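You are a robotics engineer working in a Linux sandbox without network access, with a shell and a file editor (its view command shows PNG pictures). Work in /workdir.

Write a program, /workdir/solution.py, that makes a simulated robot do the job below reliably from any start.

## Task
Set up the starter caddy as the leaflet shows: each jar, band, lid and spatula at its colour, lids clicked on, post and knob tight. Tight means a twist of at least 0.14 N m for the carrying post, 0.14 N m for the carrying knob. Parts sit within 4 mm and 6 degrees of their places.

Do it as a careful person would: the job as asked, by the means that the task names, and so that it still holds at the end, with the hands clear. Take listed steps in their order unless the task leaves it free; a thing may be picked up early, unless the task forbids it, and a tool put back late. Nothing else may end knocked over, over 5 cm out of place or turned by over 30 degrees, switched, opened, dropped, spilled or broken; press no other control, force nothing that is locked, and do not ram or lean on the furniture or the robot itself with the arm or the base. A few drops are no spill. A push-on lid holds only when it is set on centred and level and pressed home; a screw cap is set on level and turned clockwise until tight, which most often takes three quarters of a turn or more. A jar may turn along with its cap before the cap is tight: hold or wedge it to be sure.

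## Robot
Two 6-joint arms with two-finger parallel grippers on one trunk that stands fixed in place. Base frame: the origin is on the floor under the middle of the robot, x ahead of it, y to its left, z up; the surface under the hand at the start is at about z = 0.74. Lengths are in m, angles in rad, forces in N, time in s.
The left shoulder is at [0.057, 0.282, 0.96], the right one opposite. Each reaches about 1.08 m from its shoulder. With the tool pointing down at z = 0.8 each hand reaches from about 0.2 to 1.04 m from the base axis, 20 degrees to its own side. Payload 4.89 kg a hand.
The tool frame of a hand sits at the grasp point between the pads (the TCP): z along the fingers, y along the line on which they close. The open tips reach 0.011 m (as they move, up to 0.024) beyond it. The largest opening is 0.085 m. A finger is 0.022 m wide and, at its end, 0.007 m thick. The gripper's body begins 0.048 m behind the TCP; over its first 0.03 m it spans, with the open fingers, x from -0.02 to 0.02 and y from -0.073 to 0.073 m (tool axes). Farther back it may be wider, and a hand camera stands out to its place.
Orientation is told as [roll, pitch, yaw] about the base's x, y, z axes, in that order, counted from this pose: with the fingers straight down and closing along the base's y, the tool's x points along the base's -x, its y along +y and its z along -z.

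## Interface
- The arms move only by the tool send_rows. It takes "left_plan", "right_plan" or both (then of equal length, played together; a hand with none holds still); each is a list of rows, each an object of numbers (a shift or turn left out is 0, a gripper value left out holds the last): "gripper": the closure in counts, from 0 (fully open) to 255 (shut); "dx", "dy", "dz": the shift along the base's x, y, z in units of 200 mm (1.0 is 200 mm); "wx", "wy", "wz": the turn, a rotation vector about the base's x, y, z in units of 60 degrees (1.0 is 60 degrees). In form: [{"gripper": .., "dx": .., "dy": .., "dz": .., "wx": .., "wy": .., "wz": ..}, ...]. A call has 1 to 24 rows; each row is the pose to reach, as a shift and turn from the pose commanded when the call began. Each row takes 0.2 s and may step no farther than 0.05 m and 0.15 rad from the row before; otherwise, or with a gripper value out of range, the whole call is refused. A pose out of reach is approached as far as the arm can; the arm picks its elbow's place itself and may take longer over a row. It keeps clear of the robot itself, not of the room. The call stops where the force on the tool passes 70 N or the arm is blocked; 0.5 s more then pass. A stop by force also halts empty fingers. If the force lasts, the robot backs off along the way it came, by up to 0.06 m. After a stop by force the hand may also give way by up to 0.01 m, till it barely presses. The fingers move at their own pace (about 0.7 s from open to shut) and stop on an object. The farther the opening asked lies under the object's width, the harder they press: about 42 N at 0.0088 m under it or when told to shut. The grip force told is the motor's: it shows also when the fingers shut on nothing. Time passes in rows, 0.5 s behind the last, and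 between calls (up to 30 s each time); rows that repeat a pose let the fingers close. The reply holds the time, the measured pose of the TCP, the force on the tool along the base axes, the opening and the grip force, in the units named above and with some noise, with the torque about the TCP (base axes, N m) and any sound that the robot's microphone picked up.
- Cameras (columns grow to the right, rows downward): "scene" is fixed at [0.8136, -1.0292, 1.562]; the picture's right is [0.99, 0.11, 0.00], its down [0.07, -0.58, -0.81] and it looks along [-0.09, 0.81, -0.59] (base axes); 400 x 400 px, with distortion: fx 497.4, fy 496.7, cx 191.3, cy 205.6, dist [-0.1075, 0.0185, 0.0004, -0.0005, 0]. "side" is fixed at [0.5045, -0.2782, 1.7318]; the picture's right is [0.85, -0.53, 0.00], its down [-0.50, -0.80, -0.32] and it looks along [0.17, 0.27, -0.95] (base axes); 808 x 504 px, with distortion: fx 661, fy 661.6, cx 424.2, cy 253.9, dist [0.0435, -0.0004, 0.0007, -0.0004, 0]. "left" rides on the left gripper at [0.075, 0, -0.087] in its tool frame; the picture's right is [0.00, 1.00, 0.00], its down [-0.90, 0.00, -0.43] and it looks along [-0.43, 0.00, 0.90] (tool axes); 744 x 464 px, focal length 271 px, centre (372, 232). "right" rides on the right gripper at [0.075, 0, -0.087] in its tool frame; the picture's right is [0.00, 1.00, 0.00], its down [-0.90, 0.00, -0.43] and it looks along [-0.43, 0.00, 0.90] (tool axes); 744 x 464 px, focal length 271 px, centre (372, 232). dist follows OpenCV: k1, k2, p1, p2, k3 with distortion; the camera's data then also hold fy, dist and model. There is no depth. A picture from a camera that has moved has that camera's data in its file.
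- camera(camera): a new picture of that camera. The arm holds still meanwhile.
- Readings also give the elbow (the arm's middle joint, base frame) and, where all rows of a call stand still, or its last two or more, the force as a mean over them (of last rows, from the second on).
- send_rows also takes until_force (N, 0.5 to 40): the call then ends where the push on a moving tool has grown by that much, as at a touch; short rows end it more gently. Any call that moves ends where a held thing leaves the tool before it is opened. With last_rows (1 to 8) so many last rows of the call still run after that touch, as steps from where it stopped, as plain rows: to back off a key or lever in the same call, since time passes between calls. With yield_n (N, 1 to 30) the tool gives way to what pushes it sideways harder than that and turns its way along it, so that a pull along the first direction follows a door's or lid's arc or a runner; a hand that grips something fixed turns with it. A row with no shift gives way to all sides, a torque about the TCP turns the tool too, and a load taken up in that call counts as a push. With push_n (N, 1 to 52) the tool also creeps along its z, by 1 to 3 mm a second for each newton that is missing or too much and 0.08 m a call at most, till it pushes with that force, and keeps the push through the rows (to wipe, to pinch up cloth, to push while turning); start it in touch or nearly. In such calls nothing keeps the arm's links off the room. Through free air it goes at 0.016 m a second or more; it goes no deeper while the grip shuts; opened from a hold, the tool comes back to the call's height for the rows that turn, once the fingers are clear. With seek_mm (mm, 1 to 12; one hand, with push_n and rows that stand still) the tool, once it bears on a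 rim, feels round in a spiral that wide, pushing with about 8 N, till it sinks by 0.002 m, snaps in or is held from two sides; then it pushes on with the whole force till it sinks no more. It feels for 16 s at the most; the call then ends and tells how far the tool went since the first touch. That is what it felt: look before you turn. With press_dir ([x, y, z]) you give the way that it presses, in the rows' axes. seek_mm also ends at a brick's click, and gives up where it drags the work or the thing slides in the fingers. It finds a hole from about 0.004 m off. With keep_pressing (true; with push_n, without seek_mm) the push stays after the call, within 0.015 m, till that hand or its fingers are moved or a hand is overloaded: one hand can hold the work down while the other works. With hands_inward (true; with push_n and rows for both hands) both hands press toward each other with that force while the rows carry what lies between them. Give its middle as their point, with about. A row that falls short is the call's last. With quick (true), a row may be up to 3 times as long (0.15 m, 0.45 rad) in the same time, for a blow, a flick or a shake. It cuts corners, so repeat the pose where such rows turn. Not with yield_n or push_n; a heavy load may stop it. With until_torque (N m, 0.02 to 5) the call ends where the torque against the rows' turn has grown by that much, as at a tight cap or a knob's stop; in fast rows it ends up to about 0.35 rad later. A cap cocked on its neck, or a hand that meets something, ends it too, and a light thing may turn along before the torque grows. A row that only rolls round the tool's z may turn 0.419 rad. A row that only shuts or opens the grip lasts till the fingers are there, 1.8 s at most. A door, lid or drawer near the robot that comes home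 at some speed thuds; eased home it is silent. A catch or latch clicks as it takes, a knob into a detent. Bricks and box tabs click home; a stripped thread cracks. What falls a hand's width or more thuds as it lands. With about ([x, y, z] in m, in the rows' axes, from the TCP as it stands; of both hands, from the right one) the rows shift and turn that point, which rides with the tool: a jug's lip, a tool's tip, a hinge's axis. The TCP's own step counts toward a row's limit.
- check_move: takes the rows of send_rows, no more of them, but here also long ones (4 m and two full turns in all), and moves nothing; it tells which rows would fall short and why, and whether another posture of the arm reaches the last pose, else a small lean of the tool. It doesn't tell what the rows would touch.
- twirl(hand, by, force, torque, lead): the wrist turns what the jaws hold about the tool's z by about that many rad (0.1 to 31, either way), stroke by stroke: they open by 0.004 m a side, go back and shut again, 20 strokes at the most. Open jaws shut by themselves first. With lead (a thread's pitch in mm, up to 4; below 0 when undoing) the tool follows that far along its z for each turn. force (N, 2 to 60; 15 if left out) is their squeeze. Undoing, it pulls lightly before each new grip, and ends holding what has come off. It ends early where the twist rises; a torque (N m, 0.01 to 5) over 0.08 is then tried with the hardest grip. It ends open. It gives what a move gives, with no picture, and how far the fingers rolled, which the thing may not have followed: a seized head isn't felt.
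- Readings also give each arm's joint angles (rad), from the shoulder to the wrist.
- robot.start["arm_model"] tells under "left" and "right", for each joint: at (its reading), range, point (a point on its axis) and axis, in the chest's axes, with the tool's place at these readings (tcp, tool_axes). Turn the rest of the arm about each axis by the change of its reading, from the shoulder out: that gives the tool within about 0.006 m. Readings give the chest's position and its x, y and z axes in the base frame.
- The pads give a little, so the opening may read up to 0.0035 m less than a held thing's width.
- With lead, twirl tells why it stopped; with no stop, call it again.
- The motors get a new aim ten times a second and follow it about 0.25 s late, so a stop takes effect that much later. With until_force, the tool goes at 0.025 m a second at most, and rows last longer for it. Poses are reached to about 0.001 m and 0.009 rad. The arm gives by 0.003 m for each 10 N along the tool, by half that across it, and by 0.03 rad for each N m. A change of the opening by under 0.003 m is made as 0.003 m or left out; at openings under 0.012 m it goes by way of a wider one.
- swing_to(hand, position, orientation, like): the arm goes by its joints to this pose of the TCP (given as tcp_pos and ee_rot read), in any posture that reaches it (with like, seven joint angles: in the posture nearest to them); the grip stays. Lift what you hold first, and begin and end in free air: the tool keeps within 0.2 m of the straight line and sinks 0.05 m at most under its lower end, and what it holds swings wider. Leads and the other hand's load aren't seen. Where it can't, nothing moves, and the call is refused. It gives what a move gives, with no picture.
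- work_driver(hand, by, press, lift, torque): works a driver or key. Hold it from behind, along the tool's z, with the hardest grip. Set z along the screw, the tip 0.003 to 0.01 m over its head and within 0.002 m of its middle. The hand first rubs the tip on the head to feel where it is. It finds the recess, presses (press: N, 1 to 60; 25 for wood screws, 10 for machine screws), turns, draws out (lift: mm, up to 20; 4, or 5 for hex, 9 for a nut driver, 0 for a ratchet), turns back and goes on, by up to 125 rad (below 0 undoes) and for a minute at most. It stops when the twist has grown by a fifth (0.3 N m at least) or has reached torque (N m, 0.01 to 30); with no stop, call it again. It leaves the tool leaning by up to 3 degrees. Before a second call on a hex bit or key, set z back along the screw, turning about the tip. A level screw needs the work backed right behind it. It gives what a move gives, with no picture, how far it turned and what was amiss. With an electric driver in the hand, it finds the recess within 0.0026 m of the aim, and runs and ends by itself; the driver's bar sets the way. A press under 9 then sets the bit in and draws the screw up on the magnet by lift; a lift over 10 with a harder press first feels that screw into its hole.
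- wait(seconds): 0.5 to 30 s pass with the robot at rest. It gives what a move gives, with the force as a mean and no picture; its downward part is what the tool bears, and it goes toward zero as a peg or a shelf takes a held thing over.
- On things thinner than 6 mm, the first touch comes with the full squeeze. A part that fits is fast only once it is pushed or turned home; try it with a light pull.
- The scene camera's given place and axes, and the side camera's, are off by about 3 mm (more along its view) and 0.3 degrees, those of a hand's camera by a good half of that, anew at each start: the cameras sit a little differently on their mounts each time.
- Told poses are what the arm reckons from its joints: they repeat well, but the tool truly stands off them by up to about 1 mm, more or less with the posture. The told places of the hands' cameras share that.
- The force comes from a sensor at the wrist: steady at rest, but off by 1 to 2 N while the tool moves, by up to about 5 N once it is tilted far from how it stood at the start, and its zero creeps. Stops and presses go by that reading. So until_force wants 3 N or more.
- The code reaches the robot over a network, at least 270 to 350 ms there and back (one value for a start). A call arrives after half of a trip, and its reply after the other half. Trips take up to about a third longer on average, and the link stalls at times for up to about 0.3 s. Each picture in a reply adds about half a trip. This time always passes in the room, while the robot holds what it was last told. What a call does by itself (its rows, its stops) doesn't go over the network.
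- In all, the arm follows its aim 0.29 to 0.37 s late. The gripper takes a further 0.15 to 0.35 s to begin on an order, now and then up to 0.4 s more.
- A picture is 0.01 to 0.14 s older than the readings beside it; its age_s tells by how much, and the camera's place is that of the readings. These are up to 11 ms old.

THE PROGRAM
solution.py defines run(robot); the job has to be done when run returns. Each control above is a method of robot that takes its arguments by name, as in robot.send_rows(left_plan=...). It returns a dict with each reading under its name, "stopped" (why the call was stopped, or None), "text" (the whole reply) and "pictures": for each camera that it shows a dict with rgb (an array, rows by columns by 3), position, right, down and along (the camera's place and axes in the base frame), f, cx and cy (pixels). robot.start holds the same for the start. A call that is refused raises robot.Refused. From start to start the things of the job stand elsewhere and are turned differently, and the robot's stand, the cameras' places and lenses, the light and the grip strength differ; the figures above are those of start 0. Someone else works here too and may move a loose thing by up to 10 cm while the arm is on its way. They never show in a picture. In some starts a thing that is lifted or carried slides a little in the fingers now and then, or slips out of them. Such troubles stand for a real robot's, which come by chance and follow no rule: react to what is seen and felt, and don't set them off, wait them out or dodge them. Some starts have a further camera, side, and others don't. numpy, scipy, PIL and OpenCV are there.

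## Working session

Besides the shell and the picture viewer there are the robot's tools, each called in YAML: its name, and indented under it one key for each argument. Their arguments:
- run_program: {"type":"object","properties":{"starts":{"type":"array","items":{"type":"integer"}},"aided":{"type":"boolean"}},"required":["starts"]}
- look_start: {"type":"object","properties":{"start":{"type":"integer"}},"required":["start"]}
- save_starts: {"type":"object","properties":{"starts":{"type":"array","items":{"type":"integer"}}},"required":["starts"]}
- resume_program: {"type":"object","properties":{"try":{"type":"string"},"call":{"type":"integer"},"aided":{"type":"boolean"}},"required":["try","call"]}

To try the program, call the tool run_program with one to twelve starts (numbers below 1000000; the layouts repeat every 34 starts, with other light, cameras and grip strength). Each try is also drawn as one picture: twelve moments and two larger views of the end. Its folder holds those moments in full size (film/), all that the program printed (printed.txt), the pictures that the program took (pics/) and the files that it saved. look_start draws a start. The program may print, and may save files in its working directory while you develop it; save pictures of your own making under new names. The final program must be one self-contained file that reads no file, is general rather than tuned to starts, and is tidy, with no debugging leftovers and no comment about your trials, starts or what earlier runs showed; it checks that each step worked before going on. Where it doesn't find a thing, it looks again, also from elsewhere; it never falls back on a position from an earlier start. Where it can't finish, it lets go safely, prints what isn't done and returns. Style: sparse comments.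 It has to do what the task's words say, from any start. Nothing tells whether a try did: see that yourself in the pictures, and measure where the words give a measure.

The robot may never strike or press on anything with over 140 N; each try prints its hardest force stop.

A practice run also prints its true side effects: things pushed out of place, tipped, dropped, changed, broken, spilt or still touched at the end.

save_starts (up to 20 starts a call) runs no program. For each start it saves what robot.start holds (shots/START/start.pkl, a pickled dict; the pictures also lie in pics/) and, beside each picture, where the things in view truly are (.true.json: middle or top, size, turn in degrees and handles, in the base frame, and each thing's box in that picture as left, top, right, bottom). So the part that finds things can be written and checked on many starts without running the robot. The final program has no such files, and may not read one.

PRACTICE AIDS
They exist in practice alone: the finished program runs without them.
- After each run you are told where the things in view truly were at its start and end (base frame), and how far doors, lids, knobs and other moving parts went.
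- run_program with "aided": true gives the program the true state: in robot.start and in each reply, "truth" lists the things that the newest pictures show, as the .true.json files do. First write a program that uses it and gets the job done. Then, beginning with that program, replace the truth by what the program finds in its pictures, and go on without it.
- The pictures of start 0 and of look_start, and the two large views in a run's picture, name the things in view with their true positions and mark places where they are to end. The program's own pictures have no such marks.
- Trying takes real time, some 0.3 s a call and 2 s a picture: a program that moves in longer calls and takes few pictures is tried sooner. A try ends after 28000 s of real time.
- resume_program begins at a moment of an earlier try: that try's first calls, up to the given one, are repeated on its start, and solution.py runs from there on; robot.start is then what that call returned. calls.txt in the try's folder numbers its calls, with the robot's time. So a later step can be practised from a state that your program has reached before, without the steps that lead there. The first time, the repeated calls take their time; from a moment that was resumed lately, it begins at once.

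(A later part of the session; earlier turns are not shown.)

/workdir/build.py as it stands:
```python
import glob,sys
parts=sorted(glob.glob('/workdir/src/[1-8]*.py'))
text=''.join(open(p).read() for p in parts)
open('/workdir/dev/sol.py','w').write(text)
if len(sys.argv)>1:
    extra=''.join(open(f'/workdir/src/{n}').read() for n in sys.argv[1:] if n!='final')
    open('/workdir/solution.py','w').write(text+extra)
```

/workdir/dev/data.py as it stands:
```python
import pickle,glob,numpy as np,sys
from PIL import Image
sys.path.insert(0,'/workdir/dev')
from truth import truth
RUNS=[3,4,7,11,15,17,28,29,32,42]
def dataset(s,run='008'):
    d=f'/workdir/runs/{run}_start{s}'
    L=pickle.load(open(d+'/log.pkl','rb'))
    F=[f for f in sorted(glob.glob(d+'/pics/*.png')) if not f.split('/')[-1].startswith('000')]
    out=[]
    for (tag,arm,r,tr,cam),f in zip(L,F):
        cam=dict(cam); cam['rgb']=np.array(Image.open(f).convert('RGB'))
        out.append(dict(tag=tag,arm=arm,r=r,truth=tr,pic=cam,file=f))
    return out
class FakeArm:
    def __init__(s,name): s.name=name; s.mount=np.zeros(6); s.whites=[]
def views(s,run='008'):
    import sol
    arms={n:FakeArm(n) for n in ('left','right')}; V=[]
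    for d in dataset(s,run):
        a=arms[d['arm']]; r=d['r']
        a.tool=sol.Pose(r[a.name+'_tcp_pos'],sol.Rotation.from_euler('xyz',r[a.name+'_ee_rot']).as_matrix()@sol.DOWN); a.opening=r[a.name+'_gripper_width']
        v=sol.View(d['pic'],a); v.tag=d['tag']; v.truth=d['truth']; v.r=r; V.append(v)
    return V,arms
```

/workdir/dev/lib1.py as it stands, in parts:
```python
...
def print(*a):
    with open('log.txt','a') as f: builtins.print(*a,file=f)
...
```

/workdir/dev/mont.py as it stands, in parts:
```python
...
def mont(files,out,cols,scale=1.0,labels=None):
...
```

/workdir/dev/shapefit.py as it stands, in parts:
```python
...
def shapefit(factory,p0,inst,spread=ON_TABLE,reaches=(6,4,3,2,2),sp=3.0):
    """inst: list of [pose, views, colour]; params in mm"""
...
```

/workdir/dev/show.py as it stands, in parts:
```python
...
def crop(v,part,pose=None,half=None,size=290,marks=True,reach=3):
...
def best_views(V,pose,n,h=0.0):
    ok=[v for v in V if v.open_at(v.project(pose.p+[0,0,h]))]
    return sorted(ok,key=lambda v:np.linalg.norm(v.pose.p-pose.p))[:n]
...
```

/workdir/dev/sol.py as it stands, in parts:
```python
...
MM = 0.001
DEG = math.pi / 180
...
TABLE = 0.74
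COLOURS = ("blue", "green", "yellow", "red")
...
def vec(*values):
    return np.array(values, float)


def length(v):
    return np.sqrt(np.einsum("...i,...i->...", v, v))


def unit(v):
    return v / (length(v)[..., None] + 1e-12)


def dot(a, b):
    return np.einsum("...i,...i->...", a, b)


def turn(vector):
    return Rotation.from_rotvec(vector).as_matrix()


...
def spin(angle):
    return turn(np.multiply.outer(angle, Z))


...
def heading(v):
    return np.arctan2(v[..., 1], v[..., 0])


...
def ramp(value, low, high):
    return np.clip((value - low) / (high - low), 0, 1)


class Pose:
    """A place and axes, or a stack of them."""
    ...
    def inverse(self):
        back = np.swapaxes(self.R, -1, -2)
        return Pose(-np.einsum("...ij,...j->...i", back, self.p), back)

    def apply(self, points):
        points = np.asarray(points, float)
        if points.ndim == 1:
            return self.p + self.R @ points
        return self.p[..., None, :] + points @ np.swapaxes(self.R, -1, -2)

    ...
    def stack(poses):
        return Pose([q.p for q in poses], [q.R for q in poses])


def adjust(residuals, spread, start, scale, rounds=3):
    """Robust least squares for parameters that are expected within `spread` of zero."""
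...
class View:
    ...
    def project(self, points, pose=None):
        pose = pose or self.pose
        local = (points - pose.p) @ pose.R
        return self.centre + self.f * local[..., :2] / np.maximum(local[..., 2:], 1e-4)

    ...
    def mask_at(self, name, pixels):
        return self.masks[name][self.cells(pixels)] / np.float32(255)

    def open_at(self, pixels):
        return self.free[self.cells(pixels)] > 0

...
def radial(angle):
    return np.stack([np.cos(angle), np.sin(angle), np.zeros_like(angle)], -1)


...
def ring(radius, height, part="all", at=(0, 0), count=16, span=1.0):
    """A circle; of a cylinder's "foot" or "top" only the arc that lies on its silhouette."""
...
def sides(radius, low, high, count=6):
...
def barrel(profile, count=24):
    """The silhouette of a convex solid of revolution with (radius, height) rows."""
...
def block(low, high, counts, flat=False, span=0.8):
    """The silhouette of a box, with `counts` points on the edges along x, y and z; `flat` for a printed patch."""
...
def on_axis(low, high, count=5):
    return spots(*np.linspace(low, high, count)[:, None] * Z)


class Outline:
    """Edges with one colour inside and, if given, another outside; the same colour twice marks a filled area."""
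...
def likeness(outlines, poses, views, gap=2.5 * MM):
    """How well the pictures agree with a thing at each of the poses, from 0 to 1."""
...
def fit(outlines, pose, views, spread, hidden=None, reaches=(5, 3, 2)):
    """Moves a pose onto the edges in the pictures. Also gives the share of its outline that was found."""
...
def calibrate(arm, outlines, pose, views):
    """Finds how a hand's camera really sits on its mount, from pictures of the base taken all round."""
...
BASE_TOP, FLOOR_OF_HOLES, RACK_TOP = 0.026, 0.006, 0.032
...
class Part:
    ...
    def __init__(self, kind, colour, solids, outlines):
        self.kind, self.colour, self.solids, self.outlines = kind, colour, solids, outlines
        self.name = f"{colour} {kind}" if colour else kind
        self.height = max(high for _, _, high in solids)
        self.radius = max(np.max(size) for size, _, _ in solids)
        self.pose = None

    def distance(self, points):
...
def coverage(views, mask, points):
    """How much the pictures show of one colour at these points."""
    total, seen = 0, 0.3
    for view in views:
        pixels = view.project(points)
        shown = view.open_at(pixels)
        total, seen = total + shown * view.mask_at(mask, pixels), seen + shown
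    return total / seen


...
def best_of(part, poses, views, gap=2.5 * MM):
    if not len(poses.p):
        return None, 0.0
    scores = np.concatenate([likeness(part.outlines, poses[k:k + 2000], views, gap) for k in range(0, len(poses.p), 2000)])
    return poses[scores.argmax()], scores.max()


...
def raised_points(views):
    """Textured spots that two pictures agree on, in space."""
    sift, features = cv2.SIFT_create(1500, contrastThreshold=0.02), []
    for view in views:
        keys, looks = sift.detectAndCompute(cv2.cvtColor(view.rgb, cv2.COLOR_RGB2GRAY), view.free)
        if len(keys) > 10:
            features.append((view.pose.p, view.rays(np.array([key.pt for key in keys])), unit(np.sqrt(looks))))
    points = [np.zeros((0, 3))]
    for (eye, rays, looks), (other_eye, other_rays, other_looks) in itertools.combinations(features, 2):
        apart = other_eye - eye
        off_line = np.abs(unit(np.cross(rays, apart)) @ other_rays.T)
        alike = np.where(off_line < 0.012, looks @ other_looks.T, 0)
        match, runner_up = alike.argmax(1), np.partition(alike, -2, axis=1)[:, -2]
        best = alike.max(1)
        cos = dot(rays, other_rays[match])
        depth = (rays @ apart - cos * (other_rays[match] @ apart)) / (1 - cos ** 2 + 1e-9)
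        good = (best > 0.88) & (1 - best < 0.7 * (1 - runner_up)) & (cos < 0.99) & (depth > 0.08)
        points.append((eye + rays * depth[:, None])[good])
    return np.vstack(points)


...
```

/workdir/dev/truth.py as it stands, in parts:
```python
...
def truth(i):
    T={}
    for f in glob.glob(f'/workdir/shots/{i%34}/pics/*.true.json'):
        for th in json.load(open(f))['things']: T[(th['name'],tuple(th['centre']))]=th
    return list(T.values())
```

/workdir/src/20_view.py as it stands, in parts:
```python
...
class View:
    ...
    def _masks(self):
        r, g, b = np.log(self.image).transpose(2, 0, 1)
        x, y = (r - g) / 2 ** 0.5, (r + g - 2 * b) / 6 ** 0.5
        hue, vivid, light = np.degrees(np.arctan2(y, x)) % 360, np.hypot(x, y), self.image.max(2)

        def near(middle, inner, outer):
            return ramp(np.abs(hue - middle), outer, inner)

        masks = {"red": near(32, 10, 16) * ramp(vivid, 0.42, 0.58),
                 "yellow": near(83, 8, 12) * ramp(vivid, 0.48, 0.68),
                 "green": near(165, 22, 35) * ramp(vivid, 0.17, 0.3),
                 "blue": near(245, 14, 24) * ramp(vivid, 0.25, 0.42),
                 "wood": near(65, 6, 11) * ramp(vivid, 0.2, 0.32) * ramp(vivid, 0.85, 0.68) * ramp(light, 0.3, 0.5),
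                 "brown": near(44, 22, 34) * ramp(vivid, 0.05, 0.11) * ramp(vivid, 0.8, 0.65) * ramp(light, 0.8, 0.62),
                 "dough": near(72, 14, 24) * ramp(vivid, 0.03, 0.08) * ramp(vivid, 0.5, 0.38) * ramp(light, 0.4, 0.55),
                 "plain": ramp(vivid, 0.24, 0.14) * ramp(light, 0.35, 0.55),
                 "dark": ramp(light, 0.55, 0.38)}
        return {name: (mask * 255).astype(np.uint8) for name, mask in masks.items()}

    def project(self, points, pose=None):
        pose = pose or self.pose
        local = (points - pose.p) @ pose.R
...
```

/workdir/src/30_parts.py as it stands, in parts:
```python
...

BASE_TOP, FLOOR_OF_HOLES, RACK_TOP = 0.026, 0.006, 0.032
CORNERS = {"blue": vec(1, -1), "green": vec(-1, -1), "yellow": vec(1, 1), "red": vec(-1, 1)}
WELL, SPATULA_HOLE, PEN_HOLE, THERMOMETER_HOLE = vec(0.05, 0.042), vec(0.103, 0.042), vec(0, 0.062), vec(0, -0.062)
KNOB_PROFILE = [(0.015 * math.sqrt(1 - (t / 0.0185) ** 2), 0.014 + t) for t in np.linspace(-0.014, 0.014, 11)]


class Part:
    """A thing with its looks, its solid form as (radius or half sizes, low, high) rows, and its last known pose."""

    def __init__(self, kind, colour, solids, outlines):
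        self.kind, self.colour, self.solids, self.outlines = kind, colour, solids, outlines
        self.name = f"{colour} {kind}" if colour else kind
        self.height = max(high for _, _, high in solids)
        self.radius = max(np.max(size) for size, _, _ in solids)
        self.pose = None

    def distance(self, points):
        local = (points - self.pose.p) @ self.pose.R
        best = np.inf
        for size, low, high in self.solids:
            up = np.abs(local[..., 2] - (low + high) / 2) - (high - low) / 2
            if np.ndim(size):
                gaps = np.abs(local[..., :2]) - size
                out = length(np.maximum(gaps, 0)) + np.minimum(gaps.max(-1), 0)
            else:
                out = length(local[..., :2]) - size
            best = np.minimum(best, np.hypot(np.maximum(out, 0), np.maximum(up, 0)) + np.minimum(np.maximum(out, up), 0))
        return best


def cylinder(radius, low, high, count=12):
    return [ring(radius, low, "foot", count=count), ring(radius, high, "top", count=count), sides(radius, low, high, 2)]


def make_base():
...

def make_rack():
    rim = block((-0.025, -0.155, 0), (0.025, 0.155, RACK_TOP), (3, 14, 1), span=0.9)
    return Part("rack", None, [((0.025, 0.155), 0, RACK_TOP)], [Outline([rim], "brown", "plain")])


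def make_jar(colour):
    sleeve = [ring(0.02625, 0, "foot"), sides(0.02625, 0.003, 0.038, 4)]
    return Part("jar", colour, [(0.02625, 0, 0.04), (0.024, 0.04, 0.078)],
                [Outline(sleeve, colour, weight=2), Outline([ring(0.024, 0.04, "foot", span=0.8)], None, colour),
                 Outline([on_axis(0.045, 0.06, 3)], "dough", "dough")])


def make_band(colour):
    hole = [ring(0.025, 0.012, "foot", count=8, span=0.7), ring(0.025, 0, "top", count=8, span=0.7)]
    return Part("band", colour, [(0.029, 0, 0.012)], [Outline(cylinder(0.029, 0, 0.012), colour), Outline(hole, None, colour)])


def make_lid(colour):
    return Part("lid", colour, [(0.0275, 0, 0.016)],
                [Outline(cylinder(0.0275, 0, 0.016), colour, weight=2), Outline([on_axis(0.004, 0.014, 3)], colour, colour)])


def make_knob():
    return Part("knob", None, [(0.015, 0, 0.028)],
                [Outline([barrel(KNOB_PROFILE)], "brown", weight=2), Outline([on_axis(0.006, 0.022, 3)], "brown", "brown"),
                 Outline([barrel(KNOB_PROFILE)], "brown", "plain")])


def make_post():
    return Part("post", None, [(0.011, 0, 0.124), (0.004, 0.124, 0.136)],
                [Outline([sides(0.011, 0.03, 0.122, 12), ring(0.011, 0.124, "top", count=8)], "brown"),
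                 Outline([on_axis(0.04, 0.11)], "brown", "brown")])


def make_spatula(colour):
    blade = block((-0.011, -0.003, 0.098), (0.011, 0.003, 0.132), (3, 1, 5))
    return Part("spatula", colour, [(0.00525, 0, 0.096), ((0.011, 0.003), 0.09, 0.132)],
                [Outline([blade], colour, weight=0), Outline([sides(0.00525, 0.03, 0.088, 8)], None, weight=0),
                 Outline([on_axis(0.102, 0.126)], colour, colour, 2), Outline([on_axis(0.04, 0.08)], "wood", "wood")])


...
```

View /tmp/a.png

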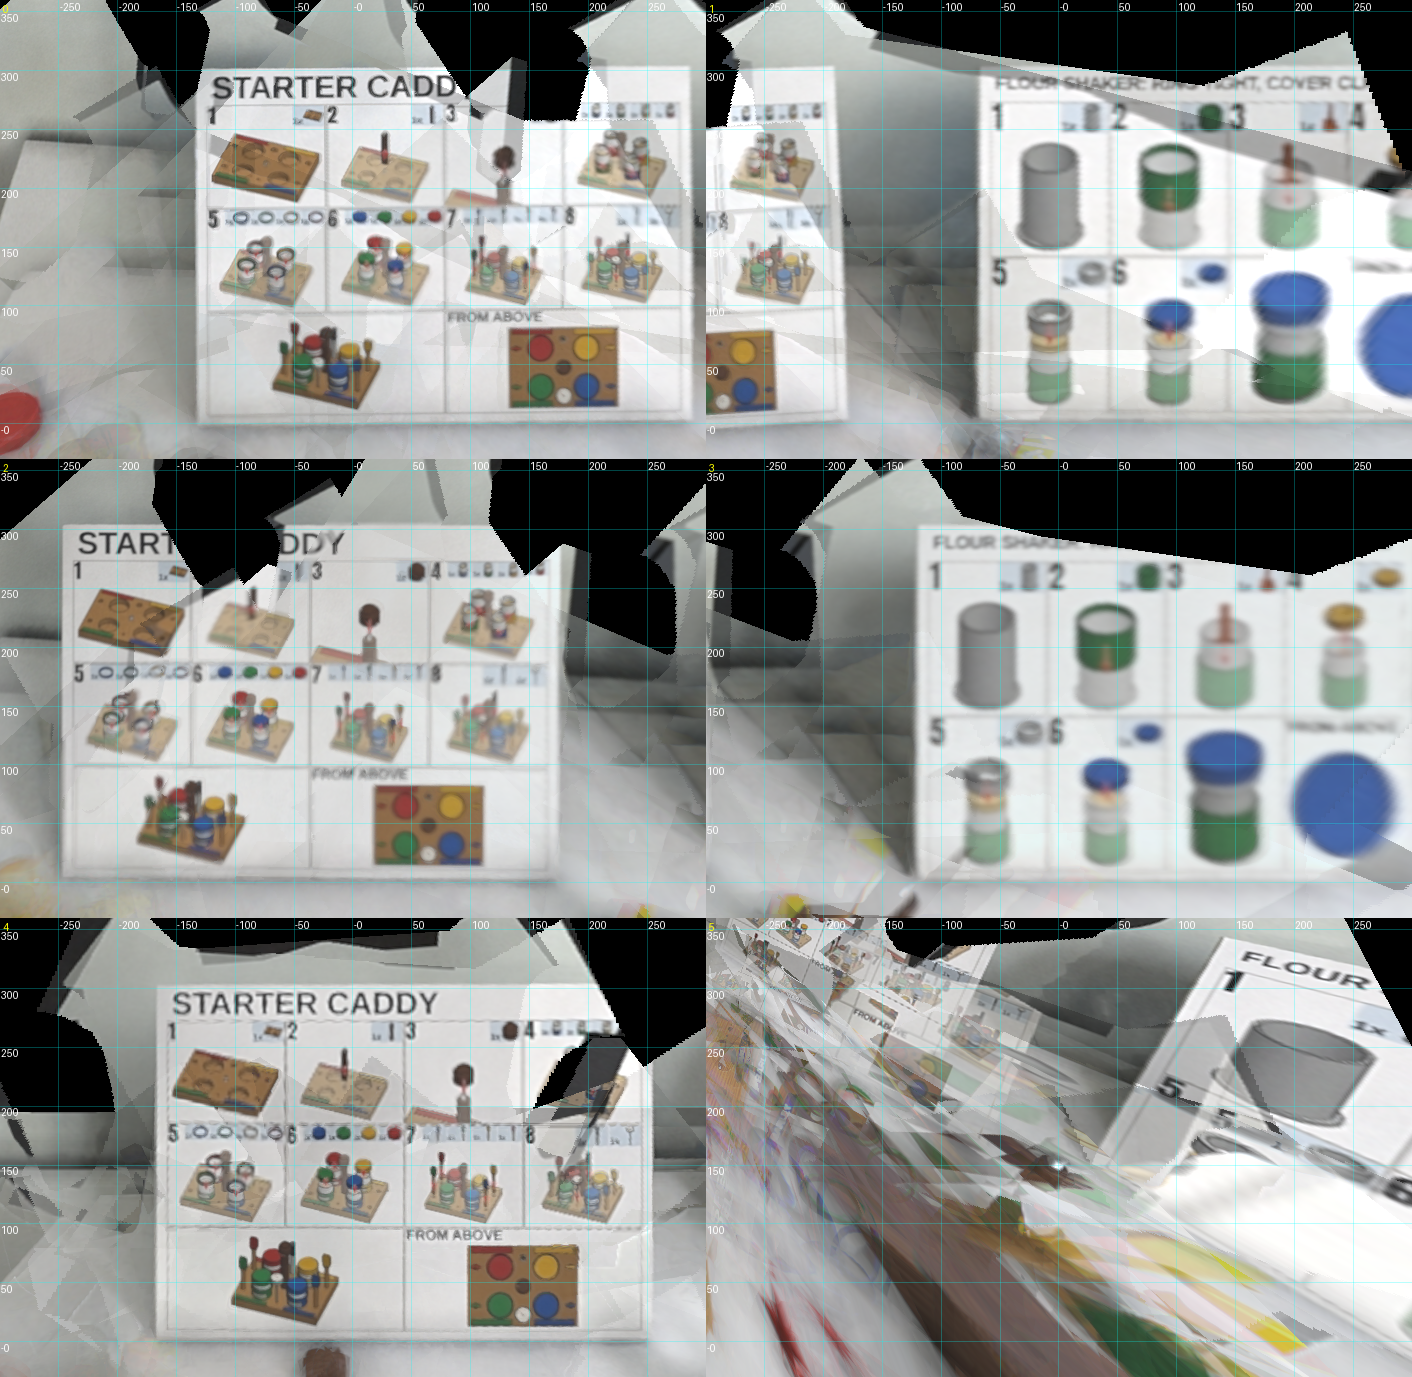

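```bash
cd /workdir; python - <<'E'
p='src/20_view.py';s=open(p).read()
s=s.replace("""                 "dark": ramp(light, 0.55, 0.38)}
""","""                 "dark": ramp(light, 0.55, 0.38)}
        level = np.clip(128 + 100 * g, 0, 255).astype(np.uint8)
        masks["metal"] = ramp(cv2.blur(cv2.absdiff(level, cv2.medianBlur(level, 21)), (2, 2)), 3, 10) * masks["plain"]
        masks["bare"] = masks["plain"] - masks["metal"]
""")
open(p,'w').write(s)
p='src/30_parts.py';s=open(p).read()
a=s.index('KNOB_PROFILE');b=s.index('class Part')
s=s[:a]+'''KNOB_PROFILE = np.array([(16.8, 0), (17, 19), (15.8, 21.5), (14, 24), (10.7, 28), (6, 31.5)]) * MM
LEAN_OF_LEAFLETS = 30 * DEG


'''+s[b:]
s=s.replace('''    def __init__(self, kind, colour, solids, outlines):
        self.kind, self.colour, self.solids, self.outlines = kind, colour, solids, outlines
''','''    def __init__(self, kind, colour, solids, outlines, clue=None):
        self.kind, self.colour, self.solids, self.outlines, self.clue = kind, colour, solids, outlines, clue
''')
a=s.index('def make_rack')
s=s[:a]+'''def make_rack():
    rim = block((-0.0285, -0.152, 0), (0.0285, 0.152, RACK_TOP), (4, 14, 1), span=0.9)
    return Part("rack", None, [((0.0285, 0.152), 0, RACK_TOP)], [Outline([rim], "brown", "plain")])


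def make_leaflet(half_width=0.21):
    discs = [Outline([ring(0.011, 0, at=(0.101, 0.047) + s * (0.0195, 0.017), count=8)], colour) for colour, s in CORNERS.items()]
    return Part("leaflet", None, [((half_width, 0.303), -0.2, 0)], discs)


def make_jar(colour):
    sleeve = [ring(0.0264, 0, "foot"), sides(0.0262, 0.003, 0.036, 4)]
    return Part("jar", colour, [(0.02625, 0, 0.04), (0.024, 0.04, 0.078)],
                [Outline(sleeve, colour, weight=2), Outline([ring(0.0235, 0.0392, "foot", span=0.8)], None, colour),
                 Outline([on_axis(0.045, 0.06, 3)], "dough", "dough")], (colour, 0.012, 0.05))


def make_band(colour):
    hole = [ring(0.0248, 0.009, "foot", count=8, span=0.6), ring(0.0242, 0, "top", count=8, span=0.6)]
    return Part("band", colour, [(0.029, 0, 0.012)],
                [Outline(cylinder(0.029, -0.0005, 0.009), colour), Outline(hole, None, colour)], (colour, 0.006, 0.05))


def make_lid(colour):
    return Part("lid", colour, [(0.0275, 0, 0.016)],
                [Outline(cylinder(0.0275, 0, 0.0132), colour, weight=2), Outline([on_axis(0.004, 0.012, 3)], colour, colour)],
                (colour, 0.008, 0.04))


def make_knob():
    return Part("knob", None, [(0.017, 0, 0.032)],
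                [Outline([barrel(KNOB_PROFILE)], "brown", weight=2), Outline([on_axis(0.006, 0.024, 3)], "brown", "brown"),
                 Outline([barrel(KNOB_PROFILE)], "brown", "plain")], ("brown", 0.015, 0.025))


def make_post():
    return Part("post", None, [(0.011, 0, 0.124), (0.004, 0.124, 0.136)],
                [Outline([sides(0.0109, 0.03, 0.12, 12), ring(0.0109, 0.122, "top", count=8)], "brown"),
                 Outline([on_axis(0.04, 0.11)], "brown", "brown")], ("brown", 0.09, 0.015))


def make_spatula(colour):
    blade = [block((-0.0098, -0.0027, 0.1), (0.0098, 0.0027, 0.126), (0, 0, 6)),
             block((-0.0077, -0.0027, 0.05), (0.0077, 0.0027, 0.1285), (3, 0, 0))]
    return Part("spatula", colour, [(0.0055, 0, 0.096), ((0.011, 0.003), 0.09, 0.132)],
                [Outline(blade, colour, weight=0), Outline([sides(0.0055, 0.03, 0.088, 8)], None, weight=0),
                 Outline([on_axis(0.1, 0.124)], colour, colour, 2), Outline([on_axis(0.04, 0.08)], "wood", "wood")],
                (colour, 0.112, 0.008))


def make_pen():
    return Part("pen", None, [(0.0065, 0, 0.084), (0.007, 0.084, 0.128)],
                [Outline([sides(0.0071, 0.086, 0.118, 8), ring(0.0071, 0.1215, "top", count=6)], "dark"),
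                 Outline([sides(0.0066, 0.03, 0.078, 8)], None, weight=0.5),
                 Outline([on_axis(0.09, 0.118)], "dark", "dark"), Outline([on_axis(0.04, 0.075)], "plain", "plain")],
                ("dark", 0.104, 0.008))


def make_thermometer():
    return Part("thermometer", None, [(0.0025, 0, 0.1), (0.018, 0.1, 0.11)],
                [Outline(cylinder(0.018, 0.1, 0.109), None), Outline([sides(0.0025, 0.01, 0.088, 12)], None)],
                ("metal", 0.05, 0.004))
'''
s=s.replace('RACK_TOP = 0.026, 0.006, 0.032','RACK_TOP = 0.026, 0.006, 0.03')
open(p,'w').write(s)
E
python build.py; cat > /tmp/t2.py <<'E'
import sys,time;sys.path.insert(0,'dev')
from data import *
from shapefit import *
from show import *
ims=[];lab=[];I=[]
for s in RUNS:
    V,arms=views(s); T=truth(s)
    t=[t for t in T if 'thermo' in t['name']][0]
    if t['tilt']<45: continue
    b=[t for t in T if 'base' in t['name']][0]
    P=Pose([*b['centre'][:2],0.74],spin(b['yaw']*DEG)); base=make_base()
    for n,a in arms.items(): calibrate(a,base.outlines,P,[v for v in V if v.arm is a and v.tag=='calib'])
    c=np.array(t['centre']); th=make_thermometer(); vs=best_views(V,Pose(c),5)
    R=spin(np.arange(0,360,1)*DEG)@turn(t['tilt']*DEG*Y)
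    pose,sc=best_of(th,Pose(c-0.055*R[:,:,2],R),vs,1.5*MM)
    f,q=fit(th.outlines,pose,vs,vec(.005,.005,.005,.03,.03,0))
    print(s,round(sc,2),round(q,2),round(heading(f.R[:,2])/DEG),np.round(f.apply([0,0,.055])-c,4),round(f.p[2],4),round(f.apply([0,0,.1])[2],4))
    I.append([f,vs,None])
    for v in vs[:2]:
        ims.append(crop(v,th,f,size=245)); rgb=v.rgb; v.rgb=np.dstack([v.masks['metal']]*3); ims.append(crop(v,th,f,size=245,marks=False)) if v is vs[0] else 0; v.rgb=rgb
def f(p,c): return [Outline(cylinder(p[0],p[1],p[2]),None),Outline([sides(p[3],.01,.088,12)],None),Outline([sides(p[4],.094,.099,1)],None)]
shapefit(f,[18,100,109,2.5,6],I,vec(.005,.005,.002,.03,.03,0),reaches=(3,2,2,2),sp=1)
mont(ims,'/tmp/a.png',6)
E
python /tmp/t2.py
```

```text
3 0.66 0.56 23 [ 0.0015 -0.0009 -0.0015] 0.74 0.7555
4 0.76 0.74 -76 [ 0.0003 -0.0002 -0.0019] 0.7395 0.7551
7 0.56 0.65 150 [ 0.0001 -0.0011  0.    ] 0.7438 0.7551
11 0.66 0.53 74 [ 0.0016  0.0005 -0.0018] 0.7411 0.7539
15 0.74 0.79 -97 [ 0.0021 -0.0004 -0.0018] 0.7391 0.7557
17 0.61 0.51 62 [ 0.0027  0.0012 -0.0033] 0.7377 0.7541
28 0.63 0.68 164 [ 0.0005  0.0013 -0.0005] 0.7525 0.7561
32 0.76 0.68 180 [-0.0005  0.0003 -0.0009] 0.7404 0.7562
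42 0.67 0.55 -43 [ 0.0029  0.0005 -0.0042] 0.7357 0.754
[17.91, 100.09, 108.99, 2.08, 6.89] n 2145 med|r| 0.57
```

View /tmp/a.png

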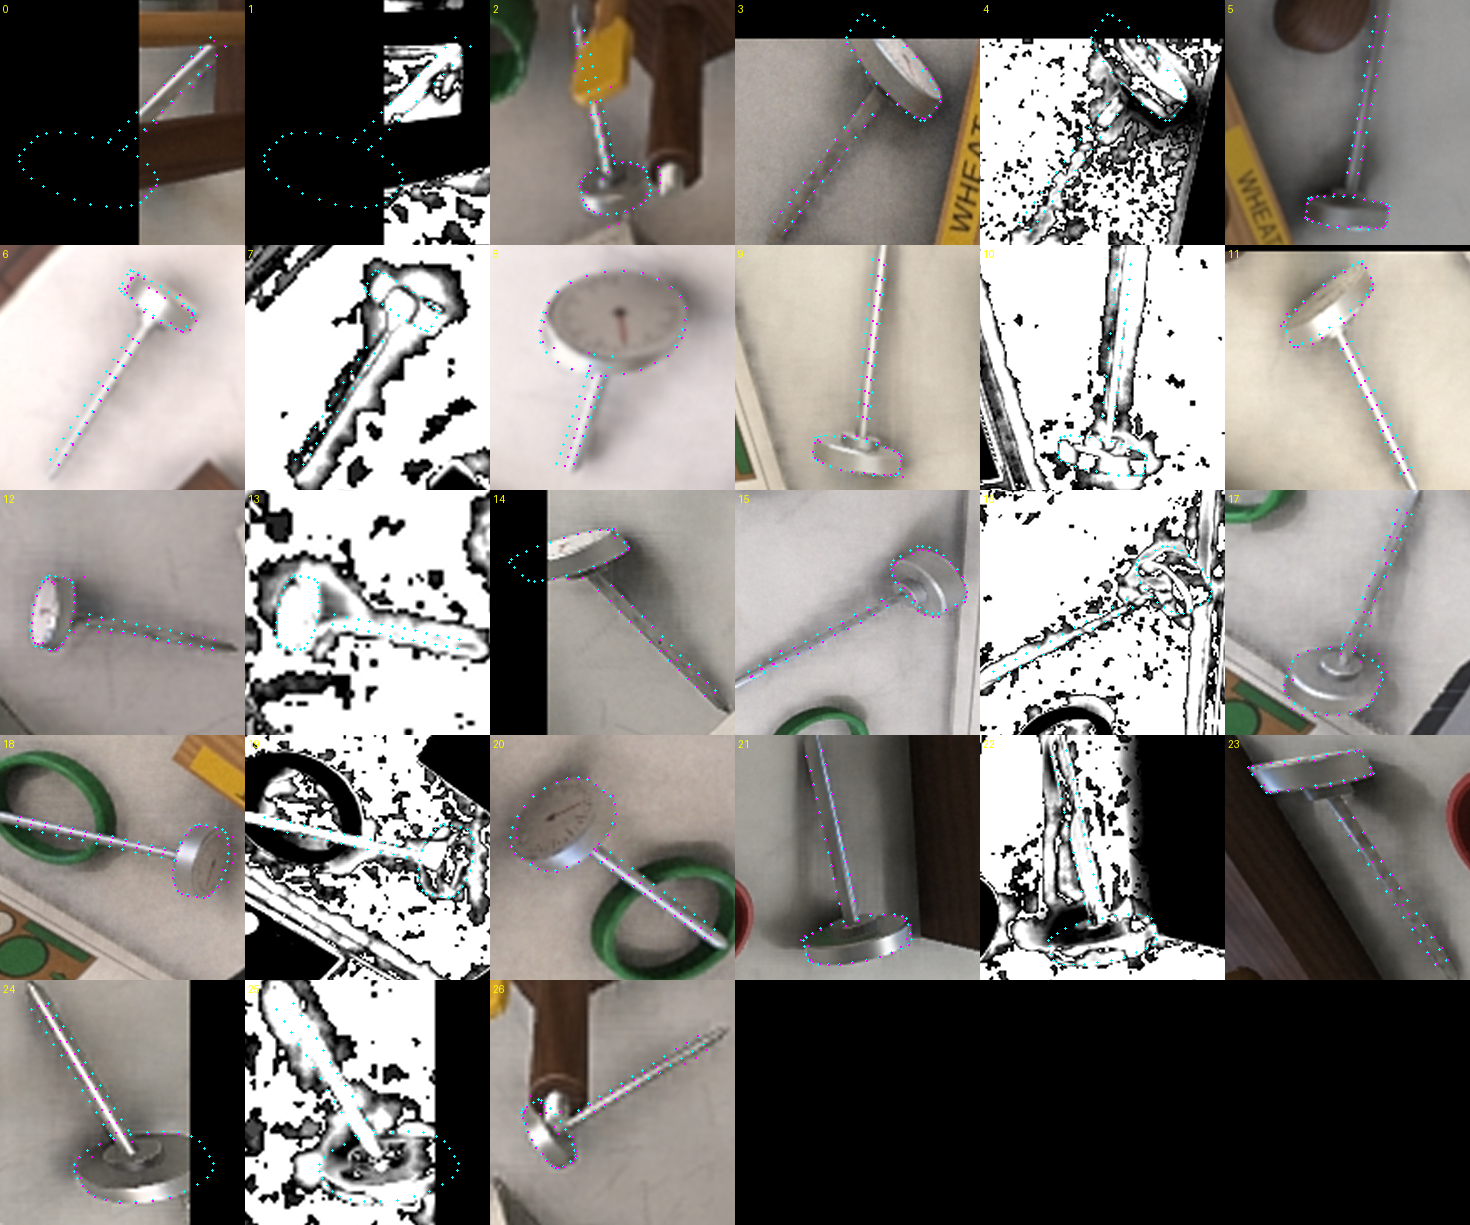

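```bash
cd /workdir; python - <<'E'
p='src/20_view.py';s=open(p).read()
s=s.replace("""ramp(cv2.blur(cv2.absdiff(level, cv2.medianBlur(level, 21)), (2, 2)), 3, 10) * masks["plain"]
""","""ramp(np.float32(cv2.absdiff(level, cv2.medianBlur(level, 21))), 2, 8) * ramp(vivid, 0.3, 0.2)
""").replace("""masks["plain"] - masks["metal"]""","""masks["plain"] * (1 - masks["metal"] * 0.8)""")
open(p,'w').write(s)
p='src/30_parts.py';s=open(p).read()
s=s.replace("""[Outline(cylinder(0.018, 0.1, 0.109), None), Outline([sides(0.0025, 0.01, 0.088, 12)], None)],
""","""[Outline(cylinder(0.018, 0.1, 0.109), None, weight=2), Outline([sides(0.0023, 0.01, 0.088, 12)], None),
                 Outline([on_axis(0.008, 0.085, 8)], "metal", "metal"), Outline([on_axis(0.1, 0.108, 2)], "plain", "plain", 0.5),
                 Outline([sides(0.009, 0.005, 0.08, 4)], "bare", "bare")],
""")
open(p,'w').write(s)
E
cat > src/35_find.py <<'E'


# ---------------------------------------------------------------- finding things

WORK_AREA = vec(0.2, -0.62), vec(1.2, 0.62)
ON_TABLE = vec(0.01, 0.01, 0, 0, 0, 0.1)
LYING = vec(0.001, 0.005, 0.005, 0.05, 0.01, 0)


def grid(low, high, step, height=TABLE):
    xs, ys = np.arange(low[0], high[0] + 1e-6, step), np.arange(low[1], high[1] + 1e-6, step)
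    return np.stack([*np.meshgrid(xs, ys), np.full((len(ys), len(xs)), height)], -1)


def coverage(views, mask, points):
    """How much the pictures show of one colour at these points."""
    total, seen = 0, 0.5
    for view in views:
        pixels = view.project(points)
        shown = view.open_at(pixels)
        total, seen = total + shown * view.mask_at(mask, pixels), seen + shown
    return total / seen


def promising(views, mask, area, height, size, step, most, allowed=None):
    """The places at one height where a patch of a colour and size stands out most."""
    cells = grid(*area, step, height)
    share, wide = coverage(views, mask, cells), int(size / step) // 2 * 2 + 1
    share = (cv2.blur(share, (wide, wide)) - 0.7 * cv2.blur(share, (2 * wide + 5, 2 * wide + 5))).ravel()
    cells = cells.reshape(-1, 3)[np.argsort(-share)[:min((share > 0.02).sum(), 8 * most)]]
    return (cells[allowed(cells)] if allowed else cells)[:most]


def crossed(places, rotations, anchor=0.0):
    """Every rotation at every place, which lies on the thing's axis at the height `anchor`."""
    rotations = np.tile(rotations, (len(places), 1, 1)).reshape(-1, 3, 3)
    return Pose(np.repeat(places, len(rotations) // max(1, len(places)), 0) - anchor * rotations[:, :, 2], rotations)


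def scores_of(part, poses, views, gap=2.5 * MM, outlines=None):
    return np.concatenate([np.zeros(0)] + [likeness(outlines or part.outlines, poses[k:k + 2000], views, gap)
                                           for k in range(0, len(poses.p), 2000)])


def best_of(part, poses, views, gap=2.5 * MM):
    scores = scores_of(part, poses, views, gap)
    return (poses[scores.argmax()], scores.max()) if len(scores) else (None, 0.0)


def around(pose, span, step, turns=(0.0,), anchor=0.0):
    middle = pose.apply(anchor * Z)
    return crossed(grid(middle - span, middle + span, step, middle[2]).reshape(-1, 3), spin(np.array(turns)) @ pose.R, anchor)


def seeing(views, points):
    return [view for view in views if view.open_at(view.project(np.atleast_2d(points))).any()]


def find_base(base, views, area=WORK_AREA):
    places = promising(views, "wood", area, TABLE + BASE_TOP, 0.17, 8 * MM, 60) - BASE_TOP * Z
    pose, score = best_of(base, crossed(places, spin(np.arange(0, 360, 5) * DEG)), views, 5 * MM)
    if pose:
        pose, score = best_of(base, around(pose, 8 * MM, 2 * MM, np.arange(-4, 5) * DEG), views)
    return pose, score


def find_standing(part, views, area, allowed=None, floor=TABLE, axes=np.eye(3)):
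    mask, anchor, size = part.clue
    places = promising(views, mask, area, floor + anchor, size, 3 * MM if size < 0.02 else 4 * MM, 900, allowed)
    pose, score = best_of(part, crossed(places, axes, anchor), seeing(views, places))
    return best_of(part, around(pose, 3 * MM, 1.5 * MM), views) if pose else (None, 0.0)


def find_lying(part, views, area, allowed=None):
    mask, anchor, size = part.clue
    foot, head = (0.0015, 0.018) if part.kind == "thermometer" else (part.solids[0][0],) * 2
    slope, anchor = math.asin((head - foot) / 0.1), min(anchor, part.height * 0.85)
    places = promising(views, mask, area, TABLE + foot + anchor * math.sin(slope), min(size, 0.03), 3 * MM, 900, allowed)
    views = seeing(views, places)
    rotations = spin(np.arange(0, 360, 6) * DEG) @ turn((math.pi / 2 - slope) * Y)
    poses = crossed(places, rotations, anchor)
    filled = [outline for outline in part.outlines if outline.inside and outline.inside == outline.outside]
    poses = poses[np.argsort(-scores_of(part, poses, views, outlines=filled[:1] + filled[2:]))[:2500]]
    scores, found = scores_of(part, poses, views), [(None, 0.0)]
    while scores.max(initial=0) > 0 and len(found) < 7:
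        pose = poses[scores.argmax()]
        scores[(length(poses.p - pose.p) < 0.015) & (poses.R[:, :, 2] @ pose.R[:, 2] > 0.95)] = 0
        for span, step, wide in ((9 * MM, 3 * MM, 3 * DEG), (2 * MM, MM, DEG)):
            pose, score = best_of(part, around(pose, span, step, np.arange(-2, 3) * wide, anchor), views, 1.5 * MM)
        found.append((pose, score))
    return max(found, key=lambda row: row[1])


def raised_points(views):
    """Textured spots that two pictures agree on, in space."""
    sift, features = cv2.SIFT_create(1200, contrastThreshold=0.02), []
    for view in views:
        keys, looks = sift.detectAndCompute(cv2.cvtColor(view.rgb, cv2.COLOR_RGB2GRAY), view.free)
        if len(keys) > 10:
            features.append((view.pose.p, view.rays(np.array([key.pt for key in keys])), unit(np.sqrt(looks))))
    points = [np.zeros((0, 3))]
    for (eye, rays, looks), (other_eye, other_rays, other_looks) in itertools.combinations(features, 2):
        apart = other_eye - eye
        alike = (np.abs(unit(np.cross(rays, apart)) @ other_rays.T) < 0.012) * (looks @ other_looks.T)
        match, best = alike.argmax(1), alike.max(1)
        alike[np.arange(len(match)), match] = 0
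        cos = dot(rays, other_rays[match])
        depth = (rays @ apart - cos * (other_rays[match] @ apart)) / (1 - cos ** 2 + 1e-9)
        good = (best > 0.88) & (1 - best < 0.7 * (1 - alike.max(1))) & (cos < 0.99) & (depth > 0.08)
        points.append((eye + rays * depth[:, None])[good])
    points = np.vstack(points)
    return points[(points[:, 2] > TABLE + 0.035) & (points[:, 2] < TABLE + 0.3)]


def leaning_plane(points, headings):
    """The leaflet's plane with the most points on it (x along its foot, y up its face), and those points' x."""
    backward = radial(headings)
    depth = backward @ points.T - (points[:, 2] - TABLE) * math.tan(LEAN_OF_LEAFLETS)
    votes = np.array([np.histogram(row, 500, (0, 2))[0] for row in depth], np.float32)
    way, step = np.unravel_index(cv2.blur(votes, (3, 1)).argmax(), votes.shape)
    plane = Pose(backward[way] * (step + 0.5) * 0.004 + TABLE * Z,
                 spin(headings[way] - math.pi / 2) @ turn((math.pi / 2 - LEAN_OF_LEAFLETS) * X))

    def moved(x):
        return Pose(plane.p + x[0] * backward[way], spin(x[1]) @ plane.R)

    plane = moved(adjust(lambda x: moved(x).inverse().apply(points)[:, 2] / MM, vec(0.02, 0.03), np.zeros(2), 4, 5))
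    local = plane.inverse().apply(points)
    return plane, local[np.abs(local[:, 2]) < 0.006, 0]


def find_leaflets(views):
    """The caddy's leaflet, placed by its coloured top view, and any other that stands in line with it."""
    points = raised_points(views)
    plane, spread = leaning_plane(points, np.arange(-90, 91) * DEG)
    if len(spread) < 25:
        return []
    first = make_leaflet()
    first.pose, _ = best_of(first, plane @ Pose(np.outer(np.median(spread) + np.arange(-0.2, 0.2, 0.002), X)), views)
    leaflets, local = [first], first.pose.inverse().apply(points)
    for side in (-1, 1):
        beside = points[(side * local[:, 0] > 0.24) & (np.abs(local[:, 2]) < 0.15)]
        plane, spread = leaning_plane(beside, heading(-first.pose.R[:, 2]) + np.arange(-12, 13) * DEG)
        if len(spread) >= 8:
            leaflets.append(make_leaflet())
            leaflets[-1].pose = plane @ Pose((np.sort(spread * side)[1] + 0.17) * side * X)
    return leaflets
E
cat > src/40_world.py <<'E'


# ---------------------------------------------------------------- what stands where

class World:
    def __init__(self):
        self.base, self.rack = make_base(), make_rack()
        self.post, self.knob, self.pen, self.thermometer = make_post(), make_knob(), make_pen(), make_thermometer()
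        self.jars, self.bands, self.lids, self.spatulas = (
            {colour: make(colour) for colour in COLOURS} for make in (make_jar, make_band, make_lid, make_spatula))
        self.parts = [self.post, self.knob, *self.jars.values(), *self.bands.values(), *self.lids.values(),
                      *self.spatulas.values(), self.pen, self.thermometer]
        self.scenery = []

    def things(self, skip=()):
        return [thing for thing in [self.base, self.rack, *self.parts, *self.scenery] if thing.pose and thing not in skip]

    def distance(self, points, skip=(), within=0.1):
        """How far each point is from the nearest thing, up to `within`."""
        flat = points.reshape(-1, 3)
        best = np.full(len(flat), within)
        for thing in self.things(skip):
            near = np.flatnonzero(length(flat - thing.pose.p) < thing.extent + within)
            if len(near):
                best[near] = np.minimum(best[near], thing.distance(flat[near]))
        return best.reshape(points.shape[:-1])

    def hiding(self, *skip):
        """A test for points that other things hide from a camera."""
        def hidden(points, view):
            steps = np.arange(0.004, 0.2, 0.006)[:, None, None]
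            line = points + np.minimum(steps, length(view.pose.p - points)[:, None]) * unit(view.pose.p - points)
            return (self.distance(line, skip + (*self.bands.values(),), 0.01) < 0.0015).any(0)
        return hidden

    def vacant(self, part, margin=0.002):
        return lambda places: self.distance(places, (part,), 0.05) > margin

    def refine(self, part, pose, views, spread=ON_TABLE):
        return fit(part.outlines, pose, seeing(views, pose.apply(np.outer((0, 0.5, 1), Z) * part.height)), spread,
                   self.hiding(part))

    def find_rack(self, views):
        tops = [find_standing(part, views, WORK_AREA, self.vacant(part), TABLE + FLOOR_OF_HOLES) for part in self.spatulas.values()]
        tops = np.array([pose.p for pose, score in tops if score > 0.5]).reshape(-1, 3)
        lines = [(np.sum(np.abs(np.cross(tops - a, unit(b - a))[:, 2]) < 0.008) + length(b - a), a, unit(b - a))
                 for a, b in itertools.combinations(tops, 2)]
        if not lines:
            return
        _, middle, along = max(lines, key=lambda row: row[0])
        axes = spin(heading(along) - math.pi / 2)
        if (middle - self.base.pose.p) @ axes[:, 0] < 0:
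            axes = spin(math.pi) @ axes
        places = middle - FLOOR_OF_HOLES * Z + np.outer(np.arange(-0.16, 0.16, 0.002), along)
        pose, score = best_of(self.rack, crossed(places, axes), views)
        if score > 0.2:
            self.rack.pose, _ = self.refine(self.rack, pose, views)

    def in_rack(self, part, views):
        slots = self.rack.pose @ Pose(grid((-0.002, -0.14), (0.002, 0.14), 2 * MM, FLOOR_OF_HOLES).reshape(-1, 3))
        others = [other.pose.p for other in self.parts if other.pose and other is not part]
        slots = slots[length(slots.p[:, None] - np.reshape(others, (-1, 3))).min(1, initial=1) > 0.025]
        return best_of(part, slots, views, 1.5 * MM if part is self.thermometer else 2.5 * MM)

    def find_all(self, views):
        if self.rack.pose is None:
            self.find_rack(views)
        if self.rack.pose is None:
            return
        for part in [*self.spatulas.values(), self.post, self.pen]:
            if part.pose is None:
                pose, score = self.in_rack(part, views)
                print(part.name, round(score, 2), end=', ')
                if score > 0.4:
                    part.pose, _ = self.refine(part, pose, views, ON_TABLE * (1, 1, 0, 0, 0, 0))
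        for part in [*self.jars.values(), *self.bands.values(), *self.lids.values(), self.knob]:
            if part.pose is None:
                vacant = self.vacant(part, 0.6 * part.radius)
                pose, score = find_standing(part, views, WORK_AREA,
                                            lambda places: vacant(places) & (self.rack.pose.inverse().apply(places)[:, 0] < 0))
                print(part.name, round(score, 2), end=', ')
                if score > 0.33:
                    part.pose, _ = self.refine(part, pose, views)
E
python - <<'E'
p='/workdir/src/30_parts.py';s=open(p).read()
s=s.replace("""        self.pose = None
""","""        self.extent = max(math.hypot(np.linalg.norm(size), max(-low, high)) for size, low, high in solids)
        self.pose = None
""")
open(p,'w').write(s)
E
python build.py; cat > /tmp/t.py <<'E'
import sys,time;sys.path.insert(0,'dev')
from data import *
from sol import *
from show import *
import os
os.makedirs('/tmp/w',exist_ok=True)
for s in map(int,sys.argv[1:]):
    V,arms=views(s); T=truth(s); W=World(); S=[v for v in V if v.tag=='survey']; t=time.time()
    P,sc=find_base(W.base,S); W.scenery=find_leaflets(S); t1=time.time()
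    for n,a in arms.items(): W.base.pose=calibrate(a,W.base.outlines,P,[v for v in V if v.arm is a and v.tag=='calib'])
    print('\n',s,len(W.scenery),end=' '); W.find_all(V); t2=time.time()
    th=W.thermometer; p0,s0=W.in_rack(th,V); p1,s1=find_lying(th,V,WORK_AREA,W.vacant(th)); t3=time.time()
    th.pose=p0 if s0>s1 else p1
    tt=[t for t in T if 'thermo' in t['name']][0]
    print('\n   THERMO',round(s0,2),round(s1,2),tt['tilt'],np.round((th.pose.apply([0,0,.055])-tt['centre'])*1e3,1),'times',np.round(np.diff([t,t1,t2,t3]),1))
    bad=[(t['name'],t['centre']) for t in T if t['name'].split()[-1] in('jar','band','lid','spatula','pen') and min(length(p.pose.p[:2]-t['centre'][:2]) for p in W.parts if p.pose and p.kind in t['name'])>0.004]
    print('   bad',bad,'missing',[p.name for p in W.parts if not p.pose],'knob',np.round(W.knob.pose.p,3))
    pickle.dump(dict(parts={p.name:(p.pose.p,p.pose.R) for p in W.things() if p.kind!='leaflet'},scenery=[(p.pose.p,p.pose.R) for p in W.scenery]),open(f'/tmp/w/{s}.pkl','wb'))
E
(python /tmp/t.py 3 4 7 11 15 > /tmp/o1 2>&1 & python /tmp/t.py 17 28 29 32 42 > /tmp/o2 2>&1; wait); cat /tmp/o1 /tmp/o2 | sed 's/spatula/sp/g; s/yellow/y/g; s/green/g/g; s/blue/b/g; s/red/r/g'
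```

```text
 3 2 b sp 0.88, g sp 0.94, y sp 0.89, r sp 0.91, post 0.83, pen 0.87, b jar 0.7, g jar 0.82, y jar 0.78, r jar 0.66, b band 0.89, g band 0.91, y band 0.7, r band 0.73, b lid 0.58, g lid 0.93, y lid 0.63, r lid 0.75, knob 0.94, 
   THERMO 0.34 0.55 81 [-197.3  272.7    0.6] times [1.8 4.6 4.3]
   bad [] missing [] knob [0.691 0.193 0.74 ]

 4 2 b sp 0.79, g sp 0.84, y sp 0.84, r sp 0.84, post 0.78, pen 0.86, b jar 0.72, g jar 0.81, y jar 0.79, r jar 0.54, b band 0.9, g band 0.83, y band 0.51, r band 0.55, b lid 0.94, g lid 0.67, y lid 0.84, r lid 0.85, knob 0.93, 
   THERMO 0.31 0.69 81 [-0.8 -0.8  0.6] times [1.9 5.  4.4]
   bad [] missing [] knob [0.758 0.108 0.74 ]

 7 2 b sp 0.86, g sp 0.93, y sp 0.89, r sp 0.85, post 0.65, pen 0.75, b jar 0.72, g jar 0.76, y jar 0.7, r jar 0.57, b band 0.89, g band 0.77, y band 0.55, r band 0.57, b lid 0.88, g lid 0.56, y lid 0.86, r lid 0.8, knob 0.87, 
   THERMO 0.29 0.77 81 [-0.4  3.2  0.6] times [1.9 4.8 4.2]
   bad [] missing [] knob [0.776 0.171 0.74 ]

 11 2 b sp 0.89, g sp 0.81, y sp 0.95, r sp 0.8, post 0.79, pen 0.73, b jar 0.73, g jar 0.73, y jar 0.73, r jar 0.64, b band 0.87, g band 0.84, y band 0.74, r band 0.71, b lid 0.93, g lid 0.85, y lid 0.91, r lid 0.7, knob 0.94, 
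   THERMO 0.36 0.63 81 [-21.7 -53.6   0.6] times [1.8 5.  4.5]
   bad [] missing [] knob [0.958 0.079 0.74 ]

 15 2 b sp 0.91, g sp 0.93, y sp 0.95, r sp 0.91, post 0.81, pen 0.89, b jar 0.8, g jar 0.87, y jar 0.87, r jar 0.77, b band 0.94, g band 0.94, y band 0.7, r band 0.76, b lid 0.78, g lid 0.96, y lid 0.92, r lid 0.87, knob 0.97, 
   THERMO 0.32 0.74 81 [-0.6  0.1  0.6] times [1.6 4.7 4.3]
   bad [] missing [] knob [0.787 0.048 0.74 ]

 17 2 b sp 0.83, g sp 0.94, y sp 0.96, r sp 0.83, post 0.78, pen 0.73, b jar 0.81, g jar 0.81, y jar 0.86, r jar 0.77, b band 0.93, g band 0.87, y band 0.62, r band 0.71, b lid 0.56, g lid 0.97, y lid 0.92, r lid 0.8, knob 0.94, 
   THERMO 0.28 0.73 81 [-1.5  1.3  0.6] times [1.9 4.6 4.5]
   bad [] missing [] knob [0.751 0.267 0.74 ]

 28 2 b sp 0.8, g sp 0.84, y sp 0.86, r sp 0.73, post 0.74, pen 0.83, b jar 0.75, g jar 0.78, y jar 0.82, r jar 0.72, b band 0.83, g band 0.72, y band 0.61, r band 0.65, b lid 0.81, g lid 0.92, y lid 0.89, r lid 0.86, knob 0.9, 
   THERMO 0.34 0.62 87 [-21.2  12.9  -4.4] times [2.  5.1 4.5]
   bad [] missing [] knob [0.72 0.14 0.74]

 29 1 b sp 0.86, g sp 0.89, y sp 0.94, r sp 0.88, post 0.73, pen 0.79, b jar 0.77, g jar 0.79, y jar 0.8, r jar 0.74, b band 0.96, g band 0.91, y band 0.77, r band 0.83, b lid 0.82, g lid 0.88, y lid 0.76, r lid 0.75, knob 0.96, 
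   THERMO 0.52 0.62 3 [162.4 372.1 -50.4] times [1.7 4.8 4.2]
   bad [] missing [] knob [ 0.952 -0.029  0.74 ]

 32 2 b sp 0.92, g sp 0.88, y sp 0.89, r sp 0.9, post 0.74, pen 0.75, b jar 0.76, g jar 0.75, y jar 0.8, r jar 0.64, b band 0.9, g band 0.85, y band 0.76, r band 0.67, b lid 0.94, g lid 0.81, y lid 0.51, r lid 0.81, knob 0.91, 
   THERMO 0.28 0.71 81 [-0.9  1.8  0.6] times [1.9 4.9 4.4]
   bad [] missing [] knob [0.915 0.1   0.74 ]

 42 2 b sp 0.95, g sp 0.94, y sp 0.98, r sp 0.82, post 0.8, pen 0.84, b jar 0.79, g jar 0.83, y jar 0.81, r jar 0.75, b band 0.9, g band 0.9, y band 0.68, r band 0.81, b lid 0.87, g lid 0.65, y lid 0.95, r lid 0.92, knob 0.93, 
   THERMO 0.29 0.68 81 [-3.3 -0.3  0.6] times [2.1 4.6 4.1]
   bad [] missing [] knob [0.784 0.112 0.74 ]
```

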